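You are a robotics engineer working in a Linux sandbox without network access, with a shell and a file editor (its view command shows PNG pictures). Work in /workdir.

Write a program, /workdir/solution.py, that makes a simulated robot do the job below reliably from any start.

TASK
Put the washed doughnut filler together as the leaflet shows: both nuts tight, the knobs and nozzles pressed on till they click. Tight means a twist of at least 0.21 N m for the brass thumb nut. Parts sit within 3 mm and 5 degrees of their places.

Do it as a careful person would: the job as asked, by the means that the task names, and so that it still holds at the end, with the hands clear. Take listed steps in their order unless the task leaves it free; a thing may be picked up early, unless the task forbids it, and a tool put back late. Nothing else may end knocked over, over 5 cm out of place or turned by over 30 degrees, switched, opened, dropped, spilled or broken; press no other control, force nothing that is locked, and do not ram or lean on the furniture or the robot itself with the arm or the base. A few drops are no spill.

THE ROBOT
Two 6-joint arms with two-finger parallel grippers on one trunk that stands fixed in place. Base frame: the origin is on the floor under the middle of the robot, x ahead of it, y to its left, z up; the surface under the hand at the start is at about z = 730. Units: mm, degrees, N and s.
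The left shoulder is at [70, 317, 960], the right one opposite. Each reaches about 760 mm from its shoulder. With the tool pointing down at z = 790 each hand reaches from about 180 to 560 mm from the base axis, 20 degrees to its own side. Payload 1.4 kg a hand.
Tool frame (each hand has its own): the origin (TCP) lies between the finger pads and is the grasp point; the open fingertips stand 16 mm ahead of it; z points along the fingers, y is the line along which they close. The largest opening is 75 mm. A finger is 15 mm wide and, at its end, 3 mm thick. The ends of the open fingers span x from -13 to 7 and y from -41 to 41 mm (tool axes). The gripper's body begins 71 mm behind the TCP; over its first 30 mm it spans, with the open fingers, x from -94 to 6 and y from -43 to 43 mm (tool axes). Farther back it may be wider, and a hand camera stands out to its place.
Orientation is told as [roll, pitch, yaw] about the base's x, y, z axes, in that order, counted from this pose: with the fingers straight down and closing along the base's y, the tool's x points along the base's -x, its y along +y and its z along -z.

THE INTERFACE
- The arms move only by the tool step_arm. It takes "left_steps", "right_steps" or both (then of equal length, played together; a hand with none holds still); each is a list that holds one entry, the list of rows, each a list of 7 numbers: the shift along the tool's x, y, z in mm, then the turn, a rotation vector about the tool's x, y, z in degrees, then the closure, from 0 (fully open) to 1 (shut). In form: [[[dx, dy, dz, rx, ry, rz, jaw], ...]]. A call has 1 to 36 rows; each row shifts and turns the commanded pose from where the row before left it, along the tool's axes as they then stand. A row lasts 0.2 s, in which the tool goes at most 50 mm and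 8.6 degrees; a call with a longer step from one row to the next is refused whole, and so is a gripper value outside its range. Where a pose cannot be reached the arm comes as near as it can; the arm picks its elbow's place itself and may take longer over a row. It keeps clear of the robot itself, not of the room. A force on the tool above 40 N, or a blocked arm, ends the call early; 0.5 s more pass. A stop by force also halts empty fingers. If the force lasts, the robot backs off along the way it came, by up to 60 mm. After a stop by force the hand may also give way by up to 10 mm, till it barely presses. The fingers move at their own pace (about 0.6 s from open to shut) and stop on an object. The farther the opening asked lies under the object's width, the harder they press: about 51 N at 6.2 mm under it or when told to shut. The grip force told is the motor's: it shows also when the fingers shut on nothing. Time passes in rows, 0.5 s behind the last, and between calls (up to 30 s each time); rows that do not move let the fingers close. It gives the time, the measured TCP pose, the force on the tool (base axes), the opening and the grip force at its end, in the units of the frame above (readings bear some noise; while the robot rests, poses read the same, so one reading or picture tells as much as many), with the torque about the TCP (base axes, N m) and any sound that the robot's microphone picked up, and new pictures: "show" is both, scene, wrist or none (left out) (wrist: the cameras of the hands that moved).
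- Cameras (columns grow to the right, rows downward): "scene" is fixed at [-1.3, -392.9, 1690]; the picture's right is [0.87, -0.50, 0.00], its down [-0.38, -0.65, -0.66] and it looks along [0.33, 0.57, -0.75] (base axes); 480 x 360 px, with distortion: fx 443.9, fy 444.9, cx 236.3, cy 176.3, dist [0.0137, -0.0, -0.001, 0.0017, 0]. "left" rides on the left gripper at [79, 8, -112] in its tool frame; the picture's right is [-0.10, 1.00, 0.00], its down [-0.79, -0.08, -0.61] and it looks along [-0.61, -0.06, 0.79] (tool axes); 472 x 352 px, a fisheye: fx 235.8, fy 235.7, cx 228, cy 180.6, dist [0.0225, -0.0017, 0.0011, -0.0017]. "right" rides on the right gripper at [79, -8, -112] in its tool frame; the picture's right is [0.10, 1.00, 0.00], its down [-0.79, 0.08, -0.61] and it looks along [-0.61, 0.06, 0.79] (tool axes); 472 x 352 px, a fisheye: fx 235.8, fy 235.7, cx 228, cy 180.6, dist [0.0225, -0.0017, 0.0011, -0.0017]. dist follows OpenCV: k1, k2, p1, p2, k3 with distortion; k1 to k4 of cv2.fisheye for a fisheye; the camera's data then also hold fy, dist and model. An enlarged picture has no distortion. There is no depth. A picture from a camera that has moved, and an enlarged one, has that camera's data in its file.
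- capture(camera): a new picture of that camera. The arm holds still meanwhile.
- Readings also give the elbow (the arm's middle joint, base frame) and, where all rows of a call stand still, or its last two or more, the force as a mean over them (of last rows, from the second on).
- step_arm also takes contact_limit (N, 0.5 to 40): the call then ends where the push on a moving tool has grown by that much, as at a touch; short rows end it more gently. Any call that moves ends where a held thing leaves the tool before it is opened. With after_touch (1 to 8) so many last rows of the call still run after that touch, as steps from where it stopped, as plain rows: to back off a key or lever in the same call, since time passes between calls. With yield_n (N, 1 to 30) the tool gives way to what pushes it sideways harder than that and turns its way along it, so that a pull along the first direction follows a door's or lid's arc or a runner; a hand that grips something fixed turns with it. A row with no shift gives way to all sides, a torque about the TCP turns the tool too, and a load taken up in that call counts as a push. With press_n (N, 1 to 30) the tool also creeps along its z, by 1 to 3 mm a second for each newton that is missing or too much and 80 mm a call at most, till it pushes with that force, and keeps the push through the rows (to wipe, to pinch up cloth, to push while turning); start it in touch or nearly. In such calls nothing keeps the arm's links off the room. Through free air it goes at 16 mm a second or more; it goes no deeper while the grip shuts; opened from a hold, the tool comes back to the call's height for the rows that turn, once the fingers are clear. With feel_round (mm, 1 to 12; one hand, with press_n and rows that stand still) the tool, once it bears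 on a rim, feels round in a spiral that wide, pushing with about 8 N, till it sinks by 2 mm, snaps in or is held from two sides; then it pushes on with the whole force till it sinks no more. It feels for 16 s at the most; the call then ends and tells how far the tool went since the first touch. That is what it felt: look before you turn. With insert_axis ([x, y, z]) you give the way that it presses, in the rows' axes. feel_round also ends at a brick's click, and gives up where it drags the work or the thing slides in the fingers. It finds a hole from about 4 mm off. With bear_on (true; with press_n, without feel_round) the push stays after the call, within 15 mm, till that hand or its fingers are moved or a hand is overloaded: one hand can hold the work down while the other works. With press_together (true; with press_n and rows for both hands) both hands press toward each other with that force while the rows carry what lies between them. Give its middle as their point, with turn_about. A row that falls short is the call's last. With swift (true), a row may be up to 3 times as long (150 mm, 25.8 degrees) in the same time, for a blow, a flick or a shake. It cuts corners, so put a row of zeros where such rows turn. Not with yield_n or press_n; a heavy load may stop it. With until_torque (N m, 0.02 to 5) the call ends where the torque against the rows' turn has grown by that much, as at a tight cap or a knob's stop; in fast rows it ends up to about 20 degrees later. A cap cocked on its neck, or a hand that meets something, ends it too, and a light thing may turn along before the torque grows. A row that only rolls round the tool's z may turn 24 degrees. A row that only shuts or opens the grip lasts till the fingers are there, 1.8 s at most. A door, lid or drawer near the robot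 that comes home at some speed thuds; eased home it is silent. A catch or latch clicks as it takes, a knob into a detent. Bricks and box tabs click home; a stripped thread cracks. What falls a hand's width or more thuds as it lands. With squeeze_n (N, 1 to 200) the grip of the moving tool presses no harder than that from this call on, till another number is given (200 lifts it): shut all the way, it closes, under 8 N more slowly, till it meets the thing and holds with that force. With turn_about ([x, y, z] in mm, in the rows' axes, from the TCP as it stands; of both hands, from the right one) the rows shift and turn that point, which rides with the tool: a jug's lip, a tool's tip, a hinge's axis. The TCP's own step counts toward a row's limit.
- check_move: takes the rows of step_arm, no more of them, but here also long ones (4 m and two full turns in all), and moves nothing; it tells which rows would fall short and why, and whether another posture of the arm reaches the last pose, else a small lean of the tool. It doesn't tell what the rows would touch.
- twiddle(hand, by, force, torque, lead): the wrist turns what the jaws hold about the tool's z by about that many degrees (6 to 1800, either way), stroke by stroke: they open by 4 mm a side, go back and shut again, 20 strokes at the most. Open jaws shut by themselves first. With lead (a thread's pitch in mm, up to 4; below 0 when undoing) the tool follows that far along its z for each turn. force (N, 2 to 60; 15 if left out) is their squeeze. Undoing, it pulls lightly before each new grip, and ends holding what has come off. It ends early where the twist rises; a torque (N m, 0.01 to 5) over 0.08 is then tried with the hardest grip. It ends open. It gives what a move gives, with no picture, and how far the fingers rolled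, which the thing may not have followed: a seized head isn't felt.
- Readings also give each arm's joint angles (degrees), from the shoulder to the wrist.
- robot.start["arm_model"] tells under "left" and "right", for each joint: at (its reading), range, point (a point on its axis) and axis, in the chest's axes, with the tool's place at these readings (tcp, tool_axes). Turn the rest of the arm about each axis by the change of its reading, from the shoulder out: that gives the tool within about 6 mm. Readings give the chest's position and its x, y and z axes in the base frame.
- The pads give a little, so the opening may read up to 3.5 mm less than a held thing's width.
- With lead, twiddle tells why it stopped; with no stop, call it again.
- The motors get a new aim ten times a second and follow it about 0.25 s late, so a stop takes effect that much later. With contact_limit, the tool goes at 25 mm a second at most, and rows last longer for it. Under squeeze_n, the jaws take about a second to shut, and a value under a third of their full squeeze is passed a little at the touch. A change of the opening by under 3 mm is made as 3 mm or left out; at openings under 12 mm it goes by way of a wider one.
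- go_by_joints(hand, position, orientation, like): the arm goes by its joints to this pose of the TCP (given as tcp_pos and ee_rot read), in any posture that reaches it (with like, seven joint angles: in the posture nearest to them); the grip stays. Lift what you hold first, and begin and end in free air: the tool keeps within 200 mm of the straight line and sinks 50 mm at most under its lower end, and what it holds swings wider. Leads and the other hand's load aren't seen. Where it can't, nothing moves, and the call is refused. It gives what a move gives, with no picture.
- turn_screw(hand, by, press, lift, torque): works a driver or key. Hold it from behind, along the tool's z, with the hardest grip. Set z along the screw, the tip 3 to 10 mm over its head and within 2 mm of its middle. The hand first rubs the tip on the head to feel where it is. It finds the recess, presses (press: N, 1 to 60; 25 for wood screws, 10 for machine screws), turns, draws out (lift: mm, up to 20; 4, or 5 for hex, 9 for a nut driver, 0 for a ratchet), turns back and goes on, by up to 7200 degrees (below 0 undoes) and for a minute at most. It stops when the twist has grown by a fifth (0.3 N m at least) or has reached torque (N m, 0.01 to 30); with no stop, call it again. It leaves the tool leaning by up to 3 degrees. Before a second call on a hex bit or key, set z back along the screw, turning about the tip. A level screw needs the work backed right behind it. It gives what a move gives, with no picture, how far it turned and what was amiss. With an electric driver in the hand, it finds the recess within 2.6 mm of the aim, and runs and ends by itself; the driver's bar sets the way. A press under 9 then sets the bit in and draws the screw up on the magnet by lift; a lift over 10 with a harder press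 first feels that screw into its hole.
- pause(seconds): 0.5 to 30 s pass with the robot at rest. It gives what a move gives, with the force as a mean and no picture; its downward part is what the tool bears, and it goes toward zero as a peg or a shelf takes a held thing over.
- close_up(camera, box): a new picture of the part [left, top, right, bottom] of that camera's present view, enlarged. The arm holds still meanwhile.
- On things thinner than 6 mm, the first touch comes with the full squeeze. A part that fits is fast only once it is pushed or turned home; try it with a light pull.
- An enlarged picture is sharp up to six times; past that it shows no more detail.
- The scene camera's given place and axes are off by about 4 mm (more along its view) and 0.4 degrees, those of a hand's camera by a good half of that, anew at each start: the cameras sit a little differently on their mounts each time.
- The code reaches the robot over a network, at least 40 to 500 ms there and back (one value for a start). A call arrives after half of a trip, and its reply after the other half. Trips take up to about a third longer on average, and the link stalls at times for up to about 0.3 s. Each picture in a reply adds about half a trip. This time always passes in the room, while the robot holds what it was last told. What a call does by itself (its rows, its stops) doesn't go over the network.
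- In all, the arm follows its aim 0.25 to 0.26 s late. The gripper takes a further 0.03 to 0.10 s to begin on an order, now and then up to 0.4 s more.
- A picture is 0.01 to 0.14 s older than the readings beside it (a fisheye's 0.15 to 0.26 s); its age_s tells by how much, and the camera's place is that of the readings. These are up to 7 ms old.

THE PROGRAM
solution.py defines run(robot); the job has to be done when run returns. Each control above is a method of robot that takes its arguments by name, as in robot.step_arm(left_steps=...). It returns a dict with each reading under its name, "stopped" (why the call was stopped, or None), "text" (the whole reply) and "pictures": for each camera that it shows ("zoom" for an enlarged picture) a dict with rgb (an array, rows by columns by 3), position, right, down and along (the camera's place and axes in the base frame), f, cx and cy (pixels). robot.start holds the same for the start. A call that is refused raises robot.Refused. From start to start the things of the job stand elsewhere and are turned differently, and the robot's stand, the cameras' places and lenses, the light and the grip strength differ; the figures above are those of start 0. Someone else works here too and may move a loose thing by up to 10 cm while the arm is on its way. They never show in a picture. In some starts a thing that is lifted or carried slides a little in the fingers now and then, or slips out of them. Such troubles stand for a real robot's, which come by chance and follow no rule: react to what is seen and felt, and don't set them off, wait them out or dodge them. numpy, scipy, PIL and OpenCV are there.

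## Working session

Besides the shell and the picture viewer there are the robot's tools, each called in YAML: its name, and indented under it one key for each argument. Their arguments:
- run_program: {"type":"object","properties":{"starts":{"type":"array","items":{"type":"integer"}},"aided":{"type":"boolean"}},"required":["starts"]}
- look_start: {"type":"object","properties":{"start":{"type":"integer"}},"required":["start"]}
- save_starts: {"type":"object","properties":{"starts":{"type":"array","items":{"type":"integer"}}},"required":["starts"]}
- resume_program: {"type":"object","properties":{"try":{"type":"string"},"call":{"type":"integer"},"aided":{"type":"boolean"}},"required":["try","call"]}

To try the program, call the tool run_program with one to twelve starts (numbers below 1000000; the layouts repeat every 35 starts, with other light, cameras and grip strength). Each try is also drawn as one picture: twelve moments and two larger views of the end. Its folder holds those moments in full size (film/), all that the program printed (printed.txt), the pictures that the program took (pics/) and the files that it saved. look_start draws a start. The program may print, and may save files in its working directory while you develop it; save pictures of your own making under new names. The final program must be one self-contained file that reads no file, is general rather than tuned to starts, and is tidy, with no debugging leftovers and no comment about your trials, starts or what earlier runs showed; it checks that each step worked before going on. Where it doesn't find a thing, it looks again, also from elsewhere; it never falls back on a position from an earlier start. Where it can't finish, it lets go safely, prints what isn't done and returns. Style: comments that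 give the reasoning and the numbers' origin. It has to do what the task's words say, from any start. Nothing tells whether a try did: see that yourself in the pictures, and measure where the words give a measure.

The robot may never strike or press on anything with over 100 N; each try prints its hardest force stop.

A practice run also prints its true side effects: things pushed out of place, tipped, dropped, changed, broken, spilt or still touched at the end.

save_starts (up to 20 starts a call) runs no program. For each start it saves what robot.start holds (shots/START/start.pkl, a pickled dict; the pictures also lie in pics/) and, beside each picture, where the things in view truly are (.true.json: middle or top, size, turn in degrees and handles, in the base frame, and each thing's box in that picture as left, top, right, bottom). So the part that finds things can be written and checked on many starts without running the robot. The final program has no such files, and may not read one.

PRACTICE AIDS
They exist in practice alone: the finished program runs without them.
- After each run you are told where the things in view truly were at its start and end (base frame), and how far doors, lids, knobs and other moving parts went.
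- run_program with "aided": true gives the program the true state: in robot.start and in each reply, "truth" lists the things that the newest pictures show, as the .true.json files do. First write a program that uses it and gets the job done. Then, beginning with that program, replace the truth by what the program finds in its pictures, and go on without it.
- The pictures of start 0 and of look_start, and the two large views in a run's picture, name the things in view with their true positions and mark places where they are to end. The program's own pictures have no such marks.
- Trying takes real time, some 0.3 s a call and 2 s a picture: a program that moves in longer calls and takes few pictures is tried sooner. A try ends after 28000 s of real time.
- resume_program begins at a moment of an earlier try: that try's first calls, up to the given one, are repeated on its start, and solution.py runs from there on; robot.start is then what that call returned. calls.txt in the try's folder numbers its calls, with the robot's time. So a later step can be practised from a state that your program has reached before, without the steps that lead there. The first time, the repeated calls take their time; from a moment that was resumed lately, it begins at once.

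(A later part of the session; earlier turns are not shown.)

run_program:
  starts: [397,398,399,400,401,402,403,404,405,406,407,408]

```text
start 397: the program ran to its end; ended at 2546 s after 1125 calls; force stops 0; side effects: filler nozzle2 on the floor; picture: runs/057_start397/film.png
truly, at the start (base frame, mm): red valve ball middle [519.0, 427.0, 739.0], turned -169.0 degrees; steel barrel middle [367.0, 662.0, 760.0], turned -32.0 degrees; white piston middle [470.0, 611.0, 796.0], turned -87.0 degrees; red valve ball middle [265.0, 383.0, 739.0], turned 82.0 degrees; steel barrel middle [323.0, 442.0, 760.0], turned 84.0 degrees; white piston middle [473.0, 556.0, 796.0], turned -87.0 degrees; red valve ball middle [563.0, 634.0, 739.0], turned 114.0 degrees; steel barrel middle [386.0, 496.0, 776.0], turned -87.0 degrees; white piston middle [476.0, 501.0, 796.0], turned -87.0 degrees; grey clamp plate middle [484.0, -58.0, 760.0], turned 7.0 degrees; red press bar middle [492.0, -125.0, 760.0], turned 7.0 degrees; black knob middle [306.0, 602.0, 763.0], turned -87.0 degrees; white nozzle middle [382.0, 4.0, 750.0], turned -83.0 degrees; black knob middle [309.0, 547.0, 762.0], turned -87.0 degrees; white nozzle middle [375.0, 59.0, 750.0], turned -83.0 degrees; black knob middle [312.0, 492.0, 762.0], turned -87.0 degrees
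truly, at the end (base frame, mm): steel barrel middle [424.0, 275.0, 827.0], turned -167.0 degrees; white piston middle [424.0, 330.0, 861.0], turned -61.0 degrees; steel barrel middle [426.0, 220.0, 827.0], turned 15.0 degrees; white piston middle [426.0, 220.0, 861.0], turned -14.0 degrees; steel barrel middle [424.0, 330.0, 827.0], turned -86.0 degrees; white piston middle [424.0, 275.0, 861.0], turned 30.0 degrees; grey clamp plate middle [425.0, 275.0, 859.0], turned 90.0 degrees; red press bar middle [440.0, -173.0, 736.0], turned -1.0 degrees; black knob middle [306.0, 602.0, 763.0], turned -87.0 degrees; white nozzle middle [353.0, 275.0, 780.0], turned -90.0 degrees; black knob middle [309.0, 547.0, 762.0], turned -87.0 degrees; black knob middle [312.0, 492.0, 762.0], turned -87.0 degrees; white nozzle middle [353.0, 330.0, 780.0], turned -90.0 degrees; brass thumb nut middle [425.0, 377.0, 880.0], turned -89.0 degrees; brass thumb nut middle [425.0, 173.0, 880.0], turned -122.0 degrees; short mould end middle [311.0, -318.0, 775.0], turned 0.0 degrees
FAILED 17 put on a bar no bar is to be seen
FAILED 23 put on a nozzle the nozzle is not where it was
done

start 398: the program ran to its end; ended at 2409 s after 1086 calls; force stops 0; side effects: filler barrel1 is still touched; picture: runs/057_start398/film.png
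truly, at the start (base frame, mm): red valve ball middle [577.0, 500.0, 739.0], turned -162.0 degrees; steel barrel middle [437.0, 427.0, 760.0], turned -29.0 degrees; white piston middle [520.0, 585.0, 796.0], turned -90.0 degrees; red valve ball middle [258.0, 352.0, 739.0], turned 122.0 degrees; steel barrel middle [516.0, 651.0, 760.0], turned -159.0 degrees; white piston middle [520.0, 530.0, 796.0], turned -90.0 degrees; red valve ball middle [600.0, 397.0, 739.0], turned -83.0 degrees; steel barrel middle [273.0, 415.0, 760.0], turned 79.0 degrees; white piston middle [520.0, 475.0, 796.0], turned -90.0 degrees; grey clamp plate middle [402.0, -13.0, 760.0], turned 0.0 degrees; red press bar middle [402.0, -81.0, 760.0], turned 0.0 degrees; black knob middle [355.0, 585.0, 763.0], turned -90.0 degrees; white nozzle middle [308.0, 61.0, 750.0], turned -90.0 degrees; black knob middle [355.0, 530.0, 762.0], turned -90.0 degrees; white nozzle middle [308.0, 116.0, 750.0], turned -90.0 degrees; black knob middle [355.0, 475.0, 762.0], turned -90.0 degrees
truly, at the end (base frame, mm): red valve ball middle [425.0, 220.0, 786.0], turned 96.0 degrees; steel barrel middle [117.0, 4.0, 157.0], turned -172.0 degrees; white piston middle [520.0, 585.0, 796.0], turned -90.0 degrees; steel barrel middle [425.0, 329.0, 827.0], turned -130.0 degrees; white piston middle [520.0, 530.0, 796.0], turned -90.0 degrees; steel barrel middle [424.0, 275.0, 827.0], turned 154.0 degrees; white piston middle [520.0, 475.0, 796.0], turned -90.0 degrees; grey clamp plate middle [402.0, -13.0, 760.0], turned 0.0 degrees; red press bar middle [402.0, -81.0, 760.0], turned 0.0 degrees; black knob middle [355.0, 585.0, 763.0], turned -90.0 degrees; white nozzle middle [353.0, 330.0, 780.0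], turned -90.0 degrees; black knob middle [355.0, 530.0, 762.0], turned -90.0 degrees; white nozzle middle [353.0, 275.0, 780.0], turned -90.0 degrees; black knob middle [355.0, 475.0, 762.0], turned -90.0 degrees; white nozzle middle [353.0, 220.0, 780.0], turned 90.0 degrees; brass thumb nut middle [357.0, 231.0, 738.0], turned 53.0 degrees
FAILED 5 put on a barrel no barrel is to be seen
done

start 399: the program ran to its end; ended at 2038 s after 962 calls; force stops 0; side effects: none; picture: runs/057_start399/film.png
truly, at the start (base frame, mm): steel barrel middle [599.0, 419.0, 760.0], turned 7.0 degrees; white piston middle [512.0, 581.0, 796.0], turned -88.0 degrees; red valve ball middle [233.0, 565.0, 739.0], turned 36.0 degrees; steel barrel middle [355.0, 408.0, 760.0], turned -143.0 degrees; white piston middle [514.0, 527.0, 796.0], turned -88.0 degrees; red valve ball middle [229.0, 278.0, 739.0], turned 151.0 degrees; steel barrel middle [476.0, 666.0, 760.0], turned 34.0 degrees; white piston middle [515.0, 472.0, 796.0], turned -88.0 degrees; grey clamp plate middle [394.0, -77.0, 760.0], turned -1.0 degrees; red press bar middle [392.0, -145.0, 760.0], turned -1.0 degrees; black knob middle [347.0, 577.0, 763.0], turned -88.0 degrees; white nozzle middle [302.0, -1.0, 750.0], turned -91.0 degrees; black knob middle [349.0, 522.0, 762.0], turned -88.0 degrees; white nozzle middle [303.0, 54.0, 750.0], turned -91.0 degrees; black knob middle [350.0, 467.0, 762.0], turned -88.0 degrees; white nozzle middle [438.0, 51.0, 750.0], turned -91.0 degrees
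truly, at the end (base frame, mm): red valve ball middle [424.0, 220.0, 786.0], turned -63.0 degrees; steel barrel middle [515.0, 241.0, 824.0], turned -6.0 degrees; white piston middle [512.0, 581.0, 796.0], turned -88.0 degrees; steel barrel middle [425.0, 276.0, 827.0], turned 111.0 degrees; white piston middle [514.0, 527.0, 796.0], turned -88.0 degrees; steel barrel middle [425.0, 330.0, 827.0], turned -56.0 degrees; white piston middle [515.0, 472.0, 796.0], turned -88.0 degrees; grey clamp plate middle [394.0, -77.0, 760.0], turned -1.0 degrees; red press bar middle [392.0, -145.0, 760.0], turned -1.0 degrees; black knob middle [347.0, 577.0, 763.0], turned -88.0 degrees; white nozzle middle [353.0, 275.0, 780.0], turned -90.0 degrees; black knob middle [349.0, 522.0, 762.0], turned -88.0 degrees; white nozzle middle [353.0, 330.0, 780.0], turned -90.0 degrees; black knob middle [350.0, 467.0, 762.0], turned -88.0 degrees; white nozzle middle [353.0, 220.0, 780.0], turned -86.0 degrees; brass thumb nut middle [291.0, 187.0, 738.0], turned 8.0 degrees
FAILED 5 put on a barrel no barrel is to be seen
done

start 400: the program ran to its end; ended at 2116 s after 882 calls; force stops 0; side effects: none; picture: runs/057_start400/film.png
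truly, at the start (base frame, mm): red valve ball middle [292.0, 638.0, 739.0], turned -7.0 degrees; steel barrel middle [237.0, 619.0, 760.0], turned 17.0 degrees; white piston middle [520.0, 585.0, 796.0], turned -90.0 degrees; steel barrel middle [593.0, 335.0, 760.0], turned 71.0 degrees; white piston middle [520.0, 530.0, 796.0], turned -90.0 degrees; red valve ball middle [271.0, 245.0, 739.0], turned -170.0 degrees; steel barrel middle [279.0, 307.0, 760.0], turned -15.0 degrees; white piston middle [520.0, 475.0, 796.0], turned -90.0 degrees; grey clamp plate middle [417.0, -73.0, 760.0], turned 0.0 degrees; red press bar middle [417.0, -141.0, 760.0], turned 0.0 degrees; black knob middle [355.0, 585.0, 763.0], turned -90.0 degrees; white nozzle middle [324.0, 1.0, 750.0], turned -90.0 degrees; black knob middle [355.0, 530.0, 762.0], turned -90.0 degrees; white nozzle middle [324.0, 56.0, 750.0], turned -90.0 degrees; black knob middle [355.0, 475.0, 762.0], turned -90.0 degrees; white nozzle middle [459.0, 56.0, 750.0], turned -90.0 degrees
truly, at the end (base frame, mm): steel barrel middle [425.0, 275.0, 827.0], turned -87.0 degrees; white piston middle [520.0, 585.0, 796.0], turned -90.0 degrees; steel barrel middle [425.0, 221.0, 827.0], turned 17.0 degrees; white piston middle [520.0, 530.0, 796.0], turned -90.0 degrees; steel barrel middle [424.0, 330.0, 827.0], turned -119.0 degrees; white piston middle [520.0, 475.0, 796.0], turned -90.0 degrees; grey clamp plate middle [404.0, 75.0, 750.0], turned -39.0 degrees; red press bar middle [417.0, -141.0, 760.0], turned 0.0 degrees; black knob middle [355.0, 585.0, 763.0], turned -90.0 degrees; white nozzle middle [300.0, 249.0, 739.0], turned 152.0 degrees; black knob middle [355.0, 530.0, 762.0], turned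 -90.0 degrees; white nozzle middle [353.0, 275.0, 780.0], turned -90.0 degrees; black knob middle [355.0, 475.0, 762.0], turned -90.0 degrees; white nozzle middle [353.0, 220.0, 780.0], turned -90.0 degrees; brass thumb nut middle [544.0, 135.0, 738.0], turned -71.0 degrees; brass thumb nut middle [265.0, -60.0, 740.0], turned -156.0 degrees
FAILED 6 put on a plate the plate lies where it cannot be got at
FAILED 22 put on a nozzle the nozzle is not where it was
done

start 401: the program ran to its end; ended at 1999 s after 777 calls; force stops 0; side effects: filler nozzle3 on the floor; picture: runs/057_start401/film.png
truly, at the start (base frame, mm): red valve ball middle [582.0, 499.0, 739.0], turned 85.0 degrees; steel barrel middle [376.0, 647.0, 760.0], turned -117.0 degrees; white piston middle [520.0, 585.0, 796.0], turned -90.0 degrees; red valve ball middle [390.0, 421.0, 739.0], turned 94.0 degrees; steel barrel middle [240.0, 364.0, 760.0], turned -163.0 degrees; white piston middle [520.0, 530.0, 796.0], turned -90.0 degrees; red valve ball middle [273.0, 184.0, 739.0], turned -4.0 degrees; steel barrel middle [612.0, 336.0, 760.0], turned -153.0 degrees; white piston middle [520.0, 475.0, 796.0], turned -90.0 degrees; grey clamp plate middle [433.0, -44.0, 760.0], turned -11.0 degrees; red press bar middle [420.0, -111.0, 760.0], turned -11.0 degrees; black knob middle [355.0, 585.0, 763.0], turned -90.0 degrees; white nozzle middle [355.0, 46.0, 750.0], turned -101.0 degrees; black knob middle [355.0, 530.0, 762.0], turned -90.0 degrees; white nozzle middle [365.0, 100.0, 750.0], turned -101.0 degrees; black knob middle [355.0, 475.0, 762.0], turned -90.0 degrees
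truly, at the end (base frame, mm): steel barrel middle [424.0, 275.0, 827.0], turned 122.0 degrees; white piston middle [520.0, 585.0, 796.0], turned -90.0 degrees; steel barrel middle [424.0, 220.0, 827.0], turned -179.0 degrees; white piston middle [520.0, 530.0, 796.0], turned -90.0 degrees; steel barrel middle [424.0, 330.0, 827.0], turned -169.0 degrees; white piston middle [520.0, 475.0, 796.0], turned -90.0 degrees; grey clamp plate middle [431.0, 132.0, 747.0], turned -9.0 degrees; red press bar middle [419.0, -112.0, 760.0], turned -11.0 degrees; black knob middle [355.0, 585.0, 763.0], turned -90.0 degrees; white nozzle middle [353.0, 220.0, 780.0], turned -90.0 degrees; black knob middle [355.0, 530.0, 762.0], turned -90.0 degrees; white nozzle middle [354.0, 144.0, 738.0], turned -115.0 degrees; black knob middle [355.0, 475.0, 762.0], turned -90.0 degrees; white nozzle middle [158.0, 458.0, 9.0], turned 65.0 degrees; brass thumb nut middle [559.0, 269.0, 738.0], turned -158.0 degrees; brass thumb nut middle [618.0, 250.0, 738.0], turned -42.0 degrees
FAILED 6 put on a plate the plate lies where it cannot be got at
FAILED 21 put on a nozzle the nozzle is not where it was
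FAILED 22 put on a nozzle the nozzle is not where it was
done

start 402: the program ran to its end; ended at 1671 s after 676 calls; force stops 0; side effects: none; picture: runs/057_start402/film.png
truly, at the start (base frame, mm): red valve ball middle [240.0, 404.0, 739.0], turned -149.0 degrees; steel barrel middle [224.0, 654.0, 760.0], turned -50.0 degrees; white piston middle [520.0, 585.0, 796.0], turned -90.0 degrees; steel barrel middle [611.0, 317.0, 760.0], turned 156.0 degrees; white piston middle [520.0, 530.0, 796.0], turned -90.0 degrees; steel barrel middle [233.0, 548.0, 760.0], turned 90.0 degrees; white piston middle [520.0, 475.0, 796.0], turned -90.0 degrees; grey clamp plate middle [482.0, -56.0, 760.0], turned 4.0 degrees; red press bar middle [486.0, -123.0, 760.0], turned 4.0 degrees; black knob middle [355.0, 585.0, 763.0], turned -90.0 degrees; white nozzle middle [384.0, 12.0, 750.0], turned -86.0 degrees; black knob middle [355.0, 530.0, 762.0], turned -90.0 degrees; white nozzle middle [380.0, 67.0, 750.0], turned -86.0 degrees; black knob middle [355.0, 475.0, 762.0], turned -90.0 degrees; white nozzle middle [515.0, 76.0, 750.0], turned -86.0 degrees; brass thumb nut middle [328.0, 170.0, 738.0], turned -19.0 degrees
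truly, at the end (base frame, mm): steel barrel middle [424.0, 330.0, 827.0], turned -64.0 degrees; white piston middle [520.0, 585.0, 796.0], turned -90.0 degrees; steel barrel middle [425.0, 220.0, 827.0], turned -117.0 degrees; white piston middle [520.0, 530.0, 796.0], turned -90.0 degrees; steel barrel middle [425.0, 275.0, 827.0], turned 57.0 degrees; white piston middle [520.0, 475.0, 796.0], turned -90.0 degrees; grey clamp plate middle [494.0, 74.0, 748.0], turned -30.0 degrees; red press bar middle [486.0, -124.0, 760.0], turned 4.0 degrees; white nozzle middle [353.0, 330.0, 780.0], turned -90.0 degrees; black knob middle [355.0, 530.0, 762.0], turned -90.0 degrees; white nozzle middle [353.0, 220.0, 780.0], turned -90.0 degrees; black knob middle [396.0, 513.0, 762.0], turned -93.0 degrees; white nozzle middle [353.0, 275.0, 780.0], turned 91.0 degrees; brass thumb nut middle [328.0, 170.0, 738.0], turned -19.0 degrees; brass thumb nut middle [504.0, 2.0, 750.0], turned -97.0 degrees; short mould end middle [311.0, -318.0, 775.0], turned 0.0 degrees
FAILED 6 put on a plate no plate is to be seen
done

start 403: the program ran to its end; ended at 2388 s after 1259 calls; force stops 0; side effects: none; picture: runs/057_start403/film.png
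truly, at the start (base frame, mm): red valve ball middle [222.0, 330.0, 739.0], turned 93.0 degrees; steel barrel middle [388.0, 654.0, 760.0], turned -24.0 degrees; white piston middle [469.0, 559.0, 796.0], turned -89.0 degrees; red valve ball middle [607.0, 418.0, 739.0], turned -4.0 degrees; steel barrel middle [252.0, 615.0, 760.0], turned 56.0 degrees; white piston middle [469.0, 504.0, 796.0], turned -89.0 degrees; red valve ball middle [284.0, 361.0, 739.0], turned -10.0 degrees; steel barrel middle [357.0, 389.0, 760.0], turned 51.0 degrees; white piston middle [470.0, 449.0, 796.0], turned -89.0 degrees; grey clamp plate middle [441.0, -48.0, 760.0], turned 12.0 degrees; red press bar middle [455.0, -114.0, 760.0], turned 12.0 degrees; black knob middle [304.0, 556.0, 763.0], turned -89.0 degrees; white nozzle middle [333.0, 4.0, 750.0], turned -78.0 degrees; black knob middle [304.0, 501.0, 762.0], turned -89.0 degrees; white nozzle middle [321.0, 58.0, 750.0], turned -78.0 degrees; black knob middle [305.0, 446.0, 762.0], turned -89.0 degrees
truly, at the end (base frame, mm): steel barrel middle [424.0, 220.0, 827.0], turned -136.0 degrees; white piston middle [295.0, 281.0, 743.0], turned 1.0 degrees; steel barrel middle [425.0, 275.0, 827.0], turned 56.0 degrees; white piston middle [424.0, 330.0, 861.0], turned -45.0 degrees; steel barrel middle [424.0, 330.0, 827.0], turned 20.0 degrees; white piston middle [424.0, 275.0, 861.0], turned -151.0 degrees; grey clamp plate middle [425.0, 275.0, 859.0], turned 90.0 degrees; red press bar middle [455.0, -114.0, 760.0], turned 12.0 degrees; black knob middle [303.0, 556.0, 763.0], turned -91.0 degrees; white nozzle middle [353.0, 275.0, 780.0], turned -90.0 degrees; black knob middle [248.0, 537.0, 762.0],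 turned -92.0 degrees; white nozzle middle [353.0, 330.0, 780.0], turned -90.0 degrees; black knob middle [304.0, 444.0, 762.0], turned -92.0 degrees; white nozzle middle [353.0, 220.0, 780.0], turned 88.0 degrees; brass thumb nut middle [425.0, 173.0, 880.0], turned -132.0 degrees; brass thumb nut middle [425.0, 377.0, 880.0], turned 103.0 degrees
FAILED 16 put on a piston the piston does not go in
done

start 404: the program ran to its end; ended at 1086 s after 516 calls; force stops 0; side effects: none; picture: runs/057_start404/film.png
truly, at the start (base frame, mm): red valve ball middle [331.0, 247.0, 739.0], turned 112.0 degrees; steel barrel middle [411.0, 679.0, 760.0], turned -114.0 degrees; white piston middle [521.0, 582.0, 796.0], turned -91.0 degrees; red valve ball middle [361.0, 329.0, 739.0], turned -23.0 degrees; steel barrel middle [250.0, 563.0, 760.0], turned -97.0 degrees; white piston middle [519.0, 527.0, 796.0], turned -91.0 degrees; steel barrel middle [303.0, 665.0, 760.0], turned 51.0 degrees; white piston middle [518.0, 472.0, 796.0], turned -91.0 degrees; grey clamp plate middle [386.0, -74.0, 760.0], turned 0.0 degrees; red press bar middle [386.0, -142.0, 760.0], turned 0.0 degrees; black knob middle [356.0, 586.0, 763.0], turned -91.0 degrees; white nozzle middle [293.0, 1.0, 750.0], turned -90.0 degrees; black knob middle [354.0, 531.0, 762.0], turned -91.0 degrees; white nozzle middle [294.0, 56.0, 750.0], turned -90.0 degrees; black knob middle [353.0, 476.0, 762.0], turned -91.0 degrees; white nozzle middle [429.0, 55.0, 750.0], turned -90.0 degrees
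truly, at the end (base frame, mm): steel barrel middle [424.0, 330.0, 827.0], turned -143.0 degrees; white piston middle [521.0, 582.0, 796.0], turned -91.0 degrees; steel barrel middle [424.0, 220.0, 827.0], turned -171.0 degrees; white piston middle [519.0, 527.0, 796.0], turned -91.0 degrees; steel barrel middle [424.0, 275.0, 827.0], turned -54.0 degrees; white piston middle [518.0, 472.0, 796.0], turned -91.0 degrees; grey clamp plate middle [359.0, -34.0, 754.0], turned -2.0 degrees; red press bar middle [386.0, -142.0, 760.0], turned 0.0 degrees; black knob middle [356.0, 586.0, 763.0], turned -91.0 degrees; white nozzle middle [293.0, 5.0, 750.0], turned -91.0 degrees; black knob middle [354.0, 531.0, 762.0], turned -91.0 degrees; white nozzle middle [353.0, 330.0, 780.0], turned -90.0 degrees; black knob middle [353.0, 476.0, 762.0], turned -91.0 degrees; white nozzle middle [353.0, 275.0, 781.0], turned -90.0 degrees; brass thumb nut middle [310.0, 173.0, 738.0], turned -13.0 degrees; brass thumb nut middle [599.0, 205.0, 738.0], turned 40.0 degrees
FAILED 6 put on a plate the plate lies where it cannot be got at
FAILED 23 put on a nozzle the plate lies where it cannot be got at
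done

start 405: the program ran to its end; ended at 1600 s after 727 calls; force stops 0; side effects: none; picture: runs/057_start405/film.png
truly, at the start (base frame, mm): red valve ball middle [549.0, 634.0, 739.0], turned -69.0 degrees; steel barrel middle [460.0, 625.0, 760.0], turned -47.0 degrees; white piston middle [556.0, 559.0, 796.0], turned -95.0 degrees; red valve ball middle [494.0, 412.0, 742.0], turned 144.0 degrees; steel barrel middle [297.0, 647.0, 760.0], turned 103.0 degrees; white piston middle [551.0, 504.0, 796.0], turned -95.0 degrees; red valve ball middle [629.0, 620.0, 739.0], turned 162.0 degrees; steel barrel middle [356.0, 162.0, 760.0], turned -66.0 degrees; white piston middle [547.0, 450.0, 796.0], turned -95.0 degrees; grey clamp plate middle [430.0, -72.0, 760.0], turned -4.0 degrees; red press bar middle [425.0, -139.0, 760.0], turned -4.0 degrees; black knob middle [391.0, 573.0, 763.0], turned -95.0 degrees; white nozzle middle [341.0, 8.0, 750.0], turned -94.0 degrees; black knob middle [387.0, 518.0, 762.0], turned -95.0 degrees; white nozzle middle [344.0, 63.0, 750.0], turned -94.0 degrees; black knob middle [382.0, 463.0, 762.0], turned -95.0 degrees
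truly, at the end (base frame, mm): steel barrel middle [474.0, 330.0, 827.0], turned 162.0 degrees; white piston middle [260.0, 176.0, 743.0], turned -68.0 degrees; steel barrel middle [475.0, 220.0, 827.0], turned 99.0 degrees; white piston middle [551.0, 504.0, 796.0], turned -95.0 degrees; steel barrel middle [475.0, 274.0, 827.0], turned 24.0 degrees; white piston middle [547.0, 450.0, 796.0], turned -95.0 degrees; grey clamp plate middle [347.0, 188.0, 743.0], turned -78.0 degrees; red press bar middle [425.0, -139.0, 760.0], turned -4.0 degrees; black knob middle [391.0, 573.0, 763.0], turned -95.0 degrees; white nozzle middle [217.0, 52.0, 54.0], turned 59.0 degrees; black knob middle [387.0, 518.0, 762.0], turned -95.0 degrees; white nozzle middle [403.0, 330.0, 780.0], turned -90.0 degrees; black knob middle [382.0, 463.0, 762.0], turned -95.0 degrees; white nozzle middle [403.0, 275.0, 780.0], turned -90.0 degrees; brass thumb nut middle [622.0, 87.0, 738.0], turned -86.0 degrees; brass thumb nut middle [400.0, 288.0, 738.0], turned -72.0 degrees
FAILED 6 put on a plate the plate lies where it cannot be got at
FAILED 23 put on a nozzle the fingers missed the nozzle
done

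start 406: the program ran to its end; ended at 2415 s after 1245 calls; force stops 0; side effects: none; picture: runs/057_start406/film.png
truly, at the start (base frame, mm): red valve ball middle [600.0, 521.0, 739.0], turned -68.0 degrees; steel barrel middle [236.0, 400.0, 747.0], turned -8.0 degrees; white piston middle [486.0, 581.0, 796.0], turned -94.0 degrees; red valve ball middle [331.0, 239.0, 739.0], turned 152.0 degrees; steel barrel middle [243.0, 341.0, 760.0], turned -163.0 degrees; white piston middle [482.0, 526.0, 796.0], turned -94.0 degrees; steel barrel middle [543.0, 618.0, 760.0], turned 107.0 degrees; white piston middle [478.0, 471.0, 796.0], turned -94.0 degrees; grey clamp plate middle [460.0, -39.0, 760.0], turned 12.0 degrees; red press bar middle [474.0, -106.0, 760.0], turned 12.0 degrees; black knob middle [321.0, 592.0, 762.0], turned -94.0 degrees; white nozzle middle [353.0, 14.0, 750.0], turned -78.0 degrees; black knob middle [317.0, 537.0, 762.0], turned -94.0 degrees; white nozzle middle [342.0, 68.0, 750.0], turned -78.0 degrees; black knob middle [313.0, 483.0, 762.0], turned -94.0 degrees; white nozzle middle [474.0, 96.0, 750.0], turned -78.0 degrees
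truly, at the end (base frame, mm): steel barrel middle [425.0, 220.0, 827.0], turned 45.0 degrees; white piston middle [424.0, 329.0, 861.0], turned -133.0 degrees; steel barrel middle [424.0, 275.0, 827.0], turned -50.0 degrees; white piston middle [425.0, 220.0, 861.0], turned -22.0 degrees; steel barrel middle [424.0, 330.0, 827.0], turned 92.0 degrees; white piston middle [424.0, 275.0, 861.0], turned 44.0 degrees; grey clamp plate middle [425.0, 275.0, 859.0], turned 90.0 degrees; red press bar middle [424.0, 275.0, 902.0], turned -90.0 degrees; black knob middle [321.0, 592.0, 763.0], turned -94.0 degrees; white nozzle middle [353.0, 220.0, 780.0], turned 92.0 degrees; black knob middle [384.0, 417.0, 742.0], turned -64.0 degrees; white nozzle middle [353.0, 329.0, 779.0], turned -89.0 degrees; black knob middle [424.0, 329.0, 921.0], turned 29.0 degrees; white nozzle middle [313.0, 222.0, 739.0], turned -82.0 degrees; brass thumb nut middle [425.0, 377.0, 880.0], turned 5.0 degrees; brass thumb nut middle [425.0, 173.0, 880.0], turned 2.0 degrees
FAILED 21 put on a nozzle stopped in row 10 (left hand): the arm was blocked (hand on something outside); the commanded pose is now the measured one
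done

start 407: the program ran to its end; ended at 3072 s after 1368 calls; force stops 0; side effects: none; picture: runs/057_start407/film.png
truly, at the start (base frame, mm): red valve ball middle [231.0, 360.0, 739.0], turned -113.0 degrees; steel barrel middle [597.0, 462.0, 760.0], turned 162.0 degrees; white piston middle [520.0, 585.0, 796.0], turned -90.0 degrees; red valve ball middle [386.0, 631.0, 739.0], turned -96.0 degrees; steel barrel middle [505.0, 428.0, 761.0], turned -64.0 degrees; white piston middle [520.0, 530.0, 796.0], turned -90.0 degrees; red valve ball middle [355.0, 237.0, 739.0], turned -36.0 degrees; steel barrel middle [329.0, 319.0, 760.0], turned 89.0 degrees; white piston middle [520.0, 476.0, 796.0], turned -90.0 degrees; grey clamp plate middle [375.0, -47.0, 760.0], turned 6.0 degrees; red press bar middle [383.0, -115.0, 760.0], turned 6.0 degrees; black knob middle [355.0, 585.0, 763.0], turned -90.0 degrees; white nozzle middle [275.0, 17.0, 750.0], turned -84.0 degrees; black knob middle [355.0, 530.0, 762.0], turned -90.0 degrees; white nozzle middle [269.0, 71.0, 750.0], turned -84.0 degrees; black knob middle [355.0, 475.0, 762.0], turned -90.0 degrees
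truly, at the end (base frame, mm): steel barrel middle [424.0, 330.0, 827.0], turned 102.0 degrees; white piston middle [424.0, 330.0, 861.0], turned -134.0 degrees; steel barrel middle [426.0, 220.0, 827.0], turned -156.0 degrees; steel barrel middle [425.0, 275.0, 827.0], turned 163.0 degrees; white piston middle [425.0, 275.0, 861.0], turned 150.0 degrees; grey clamp plate middle [425.0, 275.0, 859.0], turned 90.0 degrees; red press bar middle [383.0, -115.0, 760.0], turned 6.0 degrees; black knob middle [439.0, 587.0, 759.0], turned -90.0 degrees; white nozzle middle [353.0, 275.0, 780.0], turned -90.0 degrees; black knob middle [355.0, 531.0, 762.0], turned -90.0 degrees; white nozzle middle [353.0, 330.0, 780.0], turned -89.0 degrees; black knob middle [355.0, 476.0, 762.0], turned -90.0 degrees; white nozzle middle [353.0, 220.0, 780.0], turned 90.0 degrees; brass thumb nut middle [425.0, 377.0, 880.0], turned -71.0 degrees; brass thumb nut middle [425.0, 173.0, 880.0], turned 99.0 degrees; short mould end middle [311.0, -318.0, 775.0], turned 0.0 degrees
FAILED 16 put on a piston no piston is to be seen
done

start 408: the program ran to its end; ended at 2597 s after 1072 calls; force stops 0; side effects: filler nozzle1 on the floor; filler plate was dropped, not set down; filler barrel1 was dropped, not set down; filler yoke was dropped, not set down; filler nut2 was dropped, not set down; picture: runs/057_start408/film.png
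truly, at the start (base frame, mm): red valve ball middle [312.0, 661.0, 739.0], turned 28.0 degrees; steel barrel middle [230.0, 653.0, 760.0], turned 147.0 degrees; white piston middle [585.0, 559.0, 796.0], turned -91.0 degrees; red valve ball middle [295.0, 369.0, 739.0], turned 34.0 degrees; steel barrel middle [559.0, 645.0, 760.0], turned 178.0 degrees; white piston middle [585.0, 504.0, 796.0], turned -91.0 degrees; red valve ball middle [355.0, 232.0, 739.0], turned -122.0 degrees; steel barrel middle [278.0, 271.0, 760.0], turned 106.0 degrees; white piston middle [584.0, 449.0, 796.0], turned -91.0 degrees; grey clamp plate middle [416.0, -45.0, 760.0], turned 5.0 degrees; red press bar middle [423.0, -113.0, 760.0], turned 5.0 degrees; black knob middle [420.0, 561.0, 763.0], turned -91.0 degrees; white nozzle middle [316.0, 19.0, 750.0], turned -85.0 degrees; black knob middle [420.0, 506.0, 762.0], turned -91.0 degrees; white nozzle middle [311.0, 74.0, 750.0], turned -85.0 degrees; black knob middle [419.0, 451.0, 762.0], turned -91.0 degrees
truly, at the end (base frame, mm): steel barrel middle [424.0, 330.0, 827.0], turned 162.0 degrees; white piston middle [425.0, 220.0, 861.0], turned -75.0 degrees; steel barrel middle [425.0, 220.0, 827.0], turned 178.0 degrees; white piston middle [424.0, 329.0, 861.0], turned -101.0 degrees; steel barrel middle [425.0, 275.0, 827.0], turned -178.0 degrees; white piston middle [425.0, 275.0, 861.0], turned 179.0 degrees; grey clamp plate middle [425.0, 275.0, 859.0], turned -90.0 degrees; red press bar middle [425.0, 275.0, 902.0], turned 90.0 degrees; black knob middle [391.0, 407.0, 748.0], turned 129.0 degrees; black knob middle [420.0, 506.0, 762.0], turned -91.0 degrees; white nozzle middle [353.0, 330.0, 780.0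], turned -88.0 degrees; black knob middle [425.0, 275.0, 921.0], turned -75.0 degrees; white nozzle middle [353.0, 275.0, 780.0], turned -90.0 degrees; brass thumb nut middle [425.0, 377.0, 880.0], turned 176.0 degrees; brass thumb nut middle [425.0, 173.0, 880.0], turned -27.0 degrees; short mould end middle [311.0, -318.0, 775.0], turned 0.0 degrees
FAILED 23 put on a nozzle no nozzle is to be seen
done
```

```bash
cd /workdir && cp tmp/solution_056.py solution.py && python - <<'E'
import glob,re
for d in sorted(glob.glob('runs/057*')):
    out=[];cur=None
    for l in open(d+'/dev.log'):
        w=l.split()
        if len(w)<5: continue
        if w[4]=='STEP':
            if cur and cur['drop']: out.append(cur)
            cur=dict(i=w[5],n=w[0],drop=None,m=[],f='')
        elif w[4]=='DROP': cur['drop']=' '.join(w[5:7])+' '+str([round(float(x)) for x in re.findall(r'-?[\d.]+',' '.join(w[7:]))]); cur['n']=w[0]
        elif w[4]=='MISHAP' and cur and cur['drop'] and 'slipped' not in l: cur['m'].append(' '.join(w[5:]).replace('the ','')[:34])
        elif w[4]=='FAILED': cur['f']='FAIL'
    if cur and cur['drop']: out.append(cur)
    for c in out:
        if c['m'] or 1: print(d[-3:],c['i'],c['n'],c['drop'],c['f'],'|'.join(dict.fromkeys(c['m'])))
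E
```

```text
397 5 215 barrel 6 [348, 377, 895]  
397 6 270 plate 8 [469, 91, 922]  plate lies where it cannot be got 
397 7 345 nut 4 [321, 392, 804]  
397 15 462 piston 5 [480, 548, 1012]  
397 17 581 bar 4 [395, -186, 905] FAIL bar lies where it cannot be got at|no bar is to be seen
397 21 756 nozzle 8 [296, 181, 870]  
398 4 186 barrel 31 [390, 380, 1022]  
398 21 700 nozzle 6 [329, 164, 909]  
398 23 981 nozzle 8 [345, 105, 873]  
399 5 257 barrel 13 [479, 234, 962] FAIL no barrel is to be seen
399 21 554 nozzle 11 [350, 231, 843]  
399 22 719 nozzle 16 [287, 330, 788]  
400 3 147 barrel 6 [267, 556, 913]  
400 6 339 plate 7 [431, 64, 920] FAIL plate lies where it cannot be got 
400 21 525 nozzle 13 [288, 259, 827]  
400 23 830 nozzle 8 [319, 185, 783]  
401 4 179 barrel 4 [304, 362, 839]  
401 6 263 plate 15 [441, 146, 936] FAIL plate lies where it cannot be got 
401 21 488 nozzle 15 [357, 222, 845] FAIL nozzle is not where it was
401 23 723 nozzle 15 [304, 264, 764]  
402 3 153 barrel 8 [358, 422, 891]  
402 6 258 plate 7 [470, 80, 912] FAIL plate lies where it cannot be got |no plate is to be seen
402 21 389 nozzle 8 [379, 158, 864]  nozzle is not where it was
402 23 623 nozzle 5 [401, 8, 805]  
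403 4 213 barrel 6 [403, 521, 899]  
403 6 370 plate 20 [425, 276, 915]  plate lies where it cannot be got 
403 7 441 nut 8 [295, 256, 858]  
403 16 615 piston 19 [429, 226, 971] FAIL piston sticks on its way in|piston does not go in
403 22 1132 nozzle 7 [355, 172, 912]  
403 23 1198 nozzle 11 [473, 96, 806]  
404 3 178 barrel 16 [413, 274, 885]  
404 6 315 plate 6 [369, -22, 940] FAIL plate lies where it cannot be got 
404 22 415 nozzle 8 [449, 49, 780]  
405 5 322 barrel 6 [367, 553, 893]  
405 6 376 plate 16 [453, 255, 964] FAIL plate lies where it cannot be got 
405 22 493 nozzle 7 [324, 108, 911]  nozzle is not where it was
406 3 160 barrel 5 [322, 323, 850]  
406 6 275 plate 22 [416, 280, 940]  
406 7 377 nut 4 [607, 185, 825]  
406 15 568 piston 5 [434, 506, 989]  piston is not where it was
406 17 790 bar 8 [366, -10, 976]  no bar is to be seen|bar lies where it cannot be got at
406 19 877 knob 8 [386, 379, 955]  
406 21 925 nozzle 8 [320, 160, 862] FAIL stopped in row 9 (left hand): arm |stopped in row 10 (left hand): arm
406 23 1133 nozzle 7 [340, 220, 779]  nozzle has slid too far in fingers
407 5 242 barrel 6 [433, 394, 957]  
407 6 366 plate 6 [388, 54, 900]  plate lies where it cannot be got 
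407 7 463 nut 15 [426, 378, 916]  
407 15 603 piston 13 [424, 328, 980]  arm did not get where it was sent
407 21 1096 nozzle 5 [329, 152, 892]  
407 22 1241 nozzle 5 [416, 91, 825]  
408 4 187 barrel 14 [358, 426, 939]  
408 6 275 plate 5 [388, -8, 948]  
408 8 433 nut 15 [426, 178, 941]  
408 15 551 piston 15 [422, 329, 970]  
408 17 625 bar 6 [391, -55, 969]  
408 18 674 knob 22 [387, 399, 920]  
408 22 771 nozzle 7 [304, 151, 865]  
```

```bash
cd /workdir && for a in "400 339 420" "401 263 330" "402 258 320" "404 315 360" "405 376 420"; do set -- $a; echo "== $1"; W=150 ./lg 57 $1 $2 $3 | grep -v -e scan -e "call " | head -14; done; ls runs/057_start400 | tr '\n' ' '; cat tmp/sh.py
```

```text
== 400
339 DROP plate 7 [431, 64, 920.5]
341 MISHAP the plate slipped out of the fingers
351 inspect plate [0 0 0 0 0.02 0.02 0.02 0 0.02] (465,13,748|z -0.02,-0.01,-1.00)
355 inspect plate [0.19 0.18 0.18 0.16 0 0 0.19 0 0.51 0.52 0.52 0.52] (441,23,757|z -0.09,0.05,-1.00)
355 room []
355 room []
355 push tips inf 180 []
355 push piston inf 180 []
355 push piston inf 180 []
355 push piston inf 180 []
355 MISHAP the plate lies where it cannot be got at
364 inspect plate [0.07 0.01 0 0 0 0 0.07] (423,266,853|z -0.18,0.06,0.98)
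368 inspect plate [0.16 0.13 0 0 0.15 0.11 0.46 0.45 0.44 0.46] (467,12,755|z -0.09,0.05,-1.00)
368 room []
== 401
263 DROP plate 15 [441, 145, 935.6]
265 MISHAP the plate slipped out of the fingers
276 inspect plate [0.02 0.02 0.05 0.04 0.04 0.04 0.05] (445,293,829|z 1.00,0,0)
279 inspect plate [0.03 0.22 0.15 0 0 0 0 0 0.22] (447,250,829|z 1.00,0,0)
279 room []
279 room []
279 push tips inf 180 []
279 push piston inf 180 []
279 push piston inf 180 []
279 push piston inf 180 []
279 MISHAP the plate lies where it cannot be got at
294 inspect plate [0.14 0.14 0.19 0.19 0.22 0.21 0 0 0 0.22] (546,282,755|z 1.00,-0.01,0.02)
294 room []
294 room []
== 402
258 DROP plate 7 [469, 80, 912.3]
260 MISHAP the plate slipped out of the fingers
271 inspect plate [0.02 0 0 0 0 0 0.02] (422,282,852|z 0.16,0.30,0.94)
273 inspect plate [0 -0.02 0 0 0 0 0] (411,273,829|z -0.96,0.27,0)
277 inspect plate [0.05 0.06 0.07 0.04 0.15 0.08 0.04 0 0 0 0 0.22] (454,99,737|z 0,0,-1.00)
277 room []
277 room []
277 push tips inf 180 []
277 push piston inf 180 []
277 push piston inf 180 []
277 push piston inf 180 []
277 MISHAP the plate lies where it cannot be got at
289 inspect plate [0.22 0.27 0.21 0.13 0.27] (488,53,766|z 0.49,0.87,0)
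289 room []
== 404
315 DROP plate 6 [369, -22, 940.4]
317 MISHAP the plate slipped out of the fingers
326 inspect plate [0.26 0.27 0.26 0.14 0.18 0.29 0.30 0.18 0.30] (350,-29,747|z -0.01,0.02,-1.00)
326 room []
326 room []
326 push tips inf 180 []
326 push piston inf 180 []
326 push piston inf 180 []
326 push piston inf 180 []
326 MISHAP the plate lies where it cannot be got at
335 inspect plate [0.15 0.15 0.14 0.21 0.14 0.17 0.19 0.15 0.57 0.57 0.57 0.57] (352,-30,755|z -0.01,-0.32,-0.95)
335 room []
335 room []
335 push tips inf 180 []
== 405
376 DROP plate 16 [452, 254, 964.4]
378 MISHAP the plate slipped out of the fingers
390 inspect plate [0.20 0.18 0.03 0.08 0.04 0.10 0 0 0 0.20] (323,243,736|z 0.01,0.01,-1.00)
390 room []
390 room []
390 push tips inf 180 []
390 push piston inf 180 []
390 push piston inf 180 []
390 push piston inf 180 []
390 MISHAP the plate lies where it cannot be got at
400 inspect plate [0.09 0.09 0.06 0.09 0.21 0.17 0.15 0.13 0.26 0.26 0.27 0.27] (334,186,745|z -0.01,-0.02,-1.00)
400 room []
400 room []
400 push tips inf 180 []
calls.txt ck_drop149.json ck_drop149.pkl ck_drop261.json ck_drop261.pkl ck_drop341.json ck_drop341.pkl ck_drop527.json ck_drop527.pkl ck_drop832.json ck_drop832.pkl ck_prepared.json ck_prepared.pkl ck_s00.json ck_s00.pkl ck_s01.json ck_s01.pkl ck_s02.json ck_s02.pkl ck_s03.json ck_s03.pkl ck_s04.json ck_s04.pkl ck_s05.json ck_s05.pkl ck_s06.json ck_s06.pkl ck_s21.json ck_s21.pkl ck_s22.json ck_s22.pkl ck_s23.json ck_s23.pkl dev.log film film.png log.pkl ov pics printed.txt solution.py import sys,glob,cv2,numpy as np
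# sh.py run first last [cols] [scale]
run=glob.glob('/workdir/runs/%03d_start%s'%(int(sys.argv[1].split(':')[0]),(sys.argv[1].split(':')+['*'])[1]))[0]
sel=sys.argv[2]
fs=sorted(glob.glob(run+'/ov/*.jpg'))
def keep(f):
    b=f.split('/')[-1][:-4]; n=int(b[:4])
    if sel=='i': return b.endswith('i')
    for p in sel.split(','):
        a=p.split('-')
        if int(a[0])<=n<=int(a[-1]): return True
fs=[f for f in fs if keep(f)]
cols=int(sys.argv[3]) if len(sys.argv)>3 else 3; w=int(sys.argv[4]) if len(sys.argv)>4 else 500
ims=[]
for f in fs:
    im=cv2.imread(f); s=w/im.shape[1]; im=cv2.resize(im,None,fx=s,fy=s,interpolation=cv2.INTER_AREA); im=cv2.convertScaleAbs(im,alpha=1.25)
    cv2.putText(im,f.split('/')[-1][:-4],(4,16),0,.55,(0,255,255),2); ims.append(im)
h=max(i.shape[0] for i in ims); ims=[np.pad(i,((0,h-i.shape[0]),(0,w-i.shape[1]),(0,0))) for i in ims]
while len(ims)%cols: ims.append(ims[0]*0)
cv2.imwrite('/workdir/tmp/s.png',np.vstack([np.hstack(ims[i:i+cols]) for i in range(0,len(ims),cols)]))
```

```bash
cd /workdir && python - <<'E'
import cv2,glob,numpy as np
ims=[]
for s in (400,401,402,404,405,403,406,397):
    f=sorted(glob.glob('runs/057_start%d/film/*.png'%s))[-1]; im=cv2.imread(f); im=cv2.resize(im,(480,360)); im=np.clip(im*(170/np.percentile(im,85)),0,255).astype(np.uint8); cv2.putText(im,str(s),(3,14),0,.5,(0,255,255),1); ims.append(im)
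ims.append(0*im)
cv2.imwrite('tmp/s.png',np.vstack([np.hstack(ims[i:i+3]) for i in (0,3,6)]))
E
```

```text
(no output)
```

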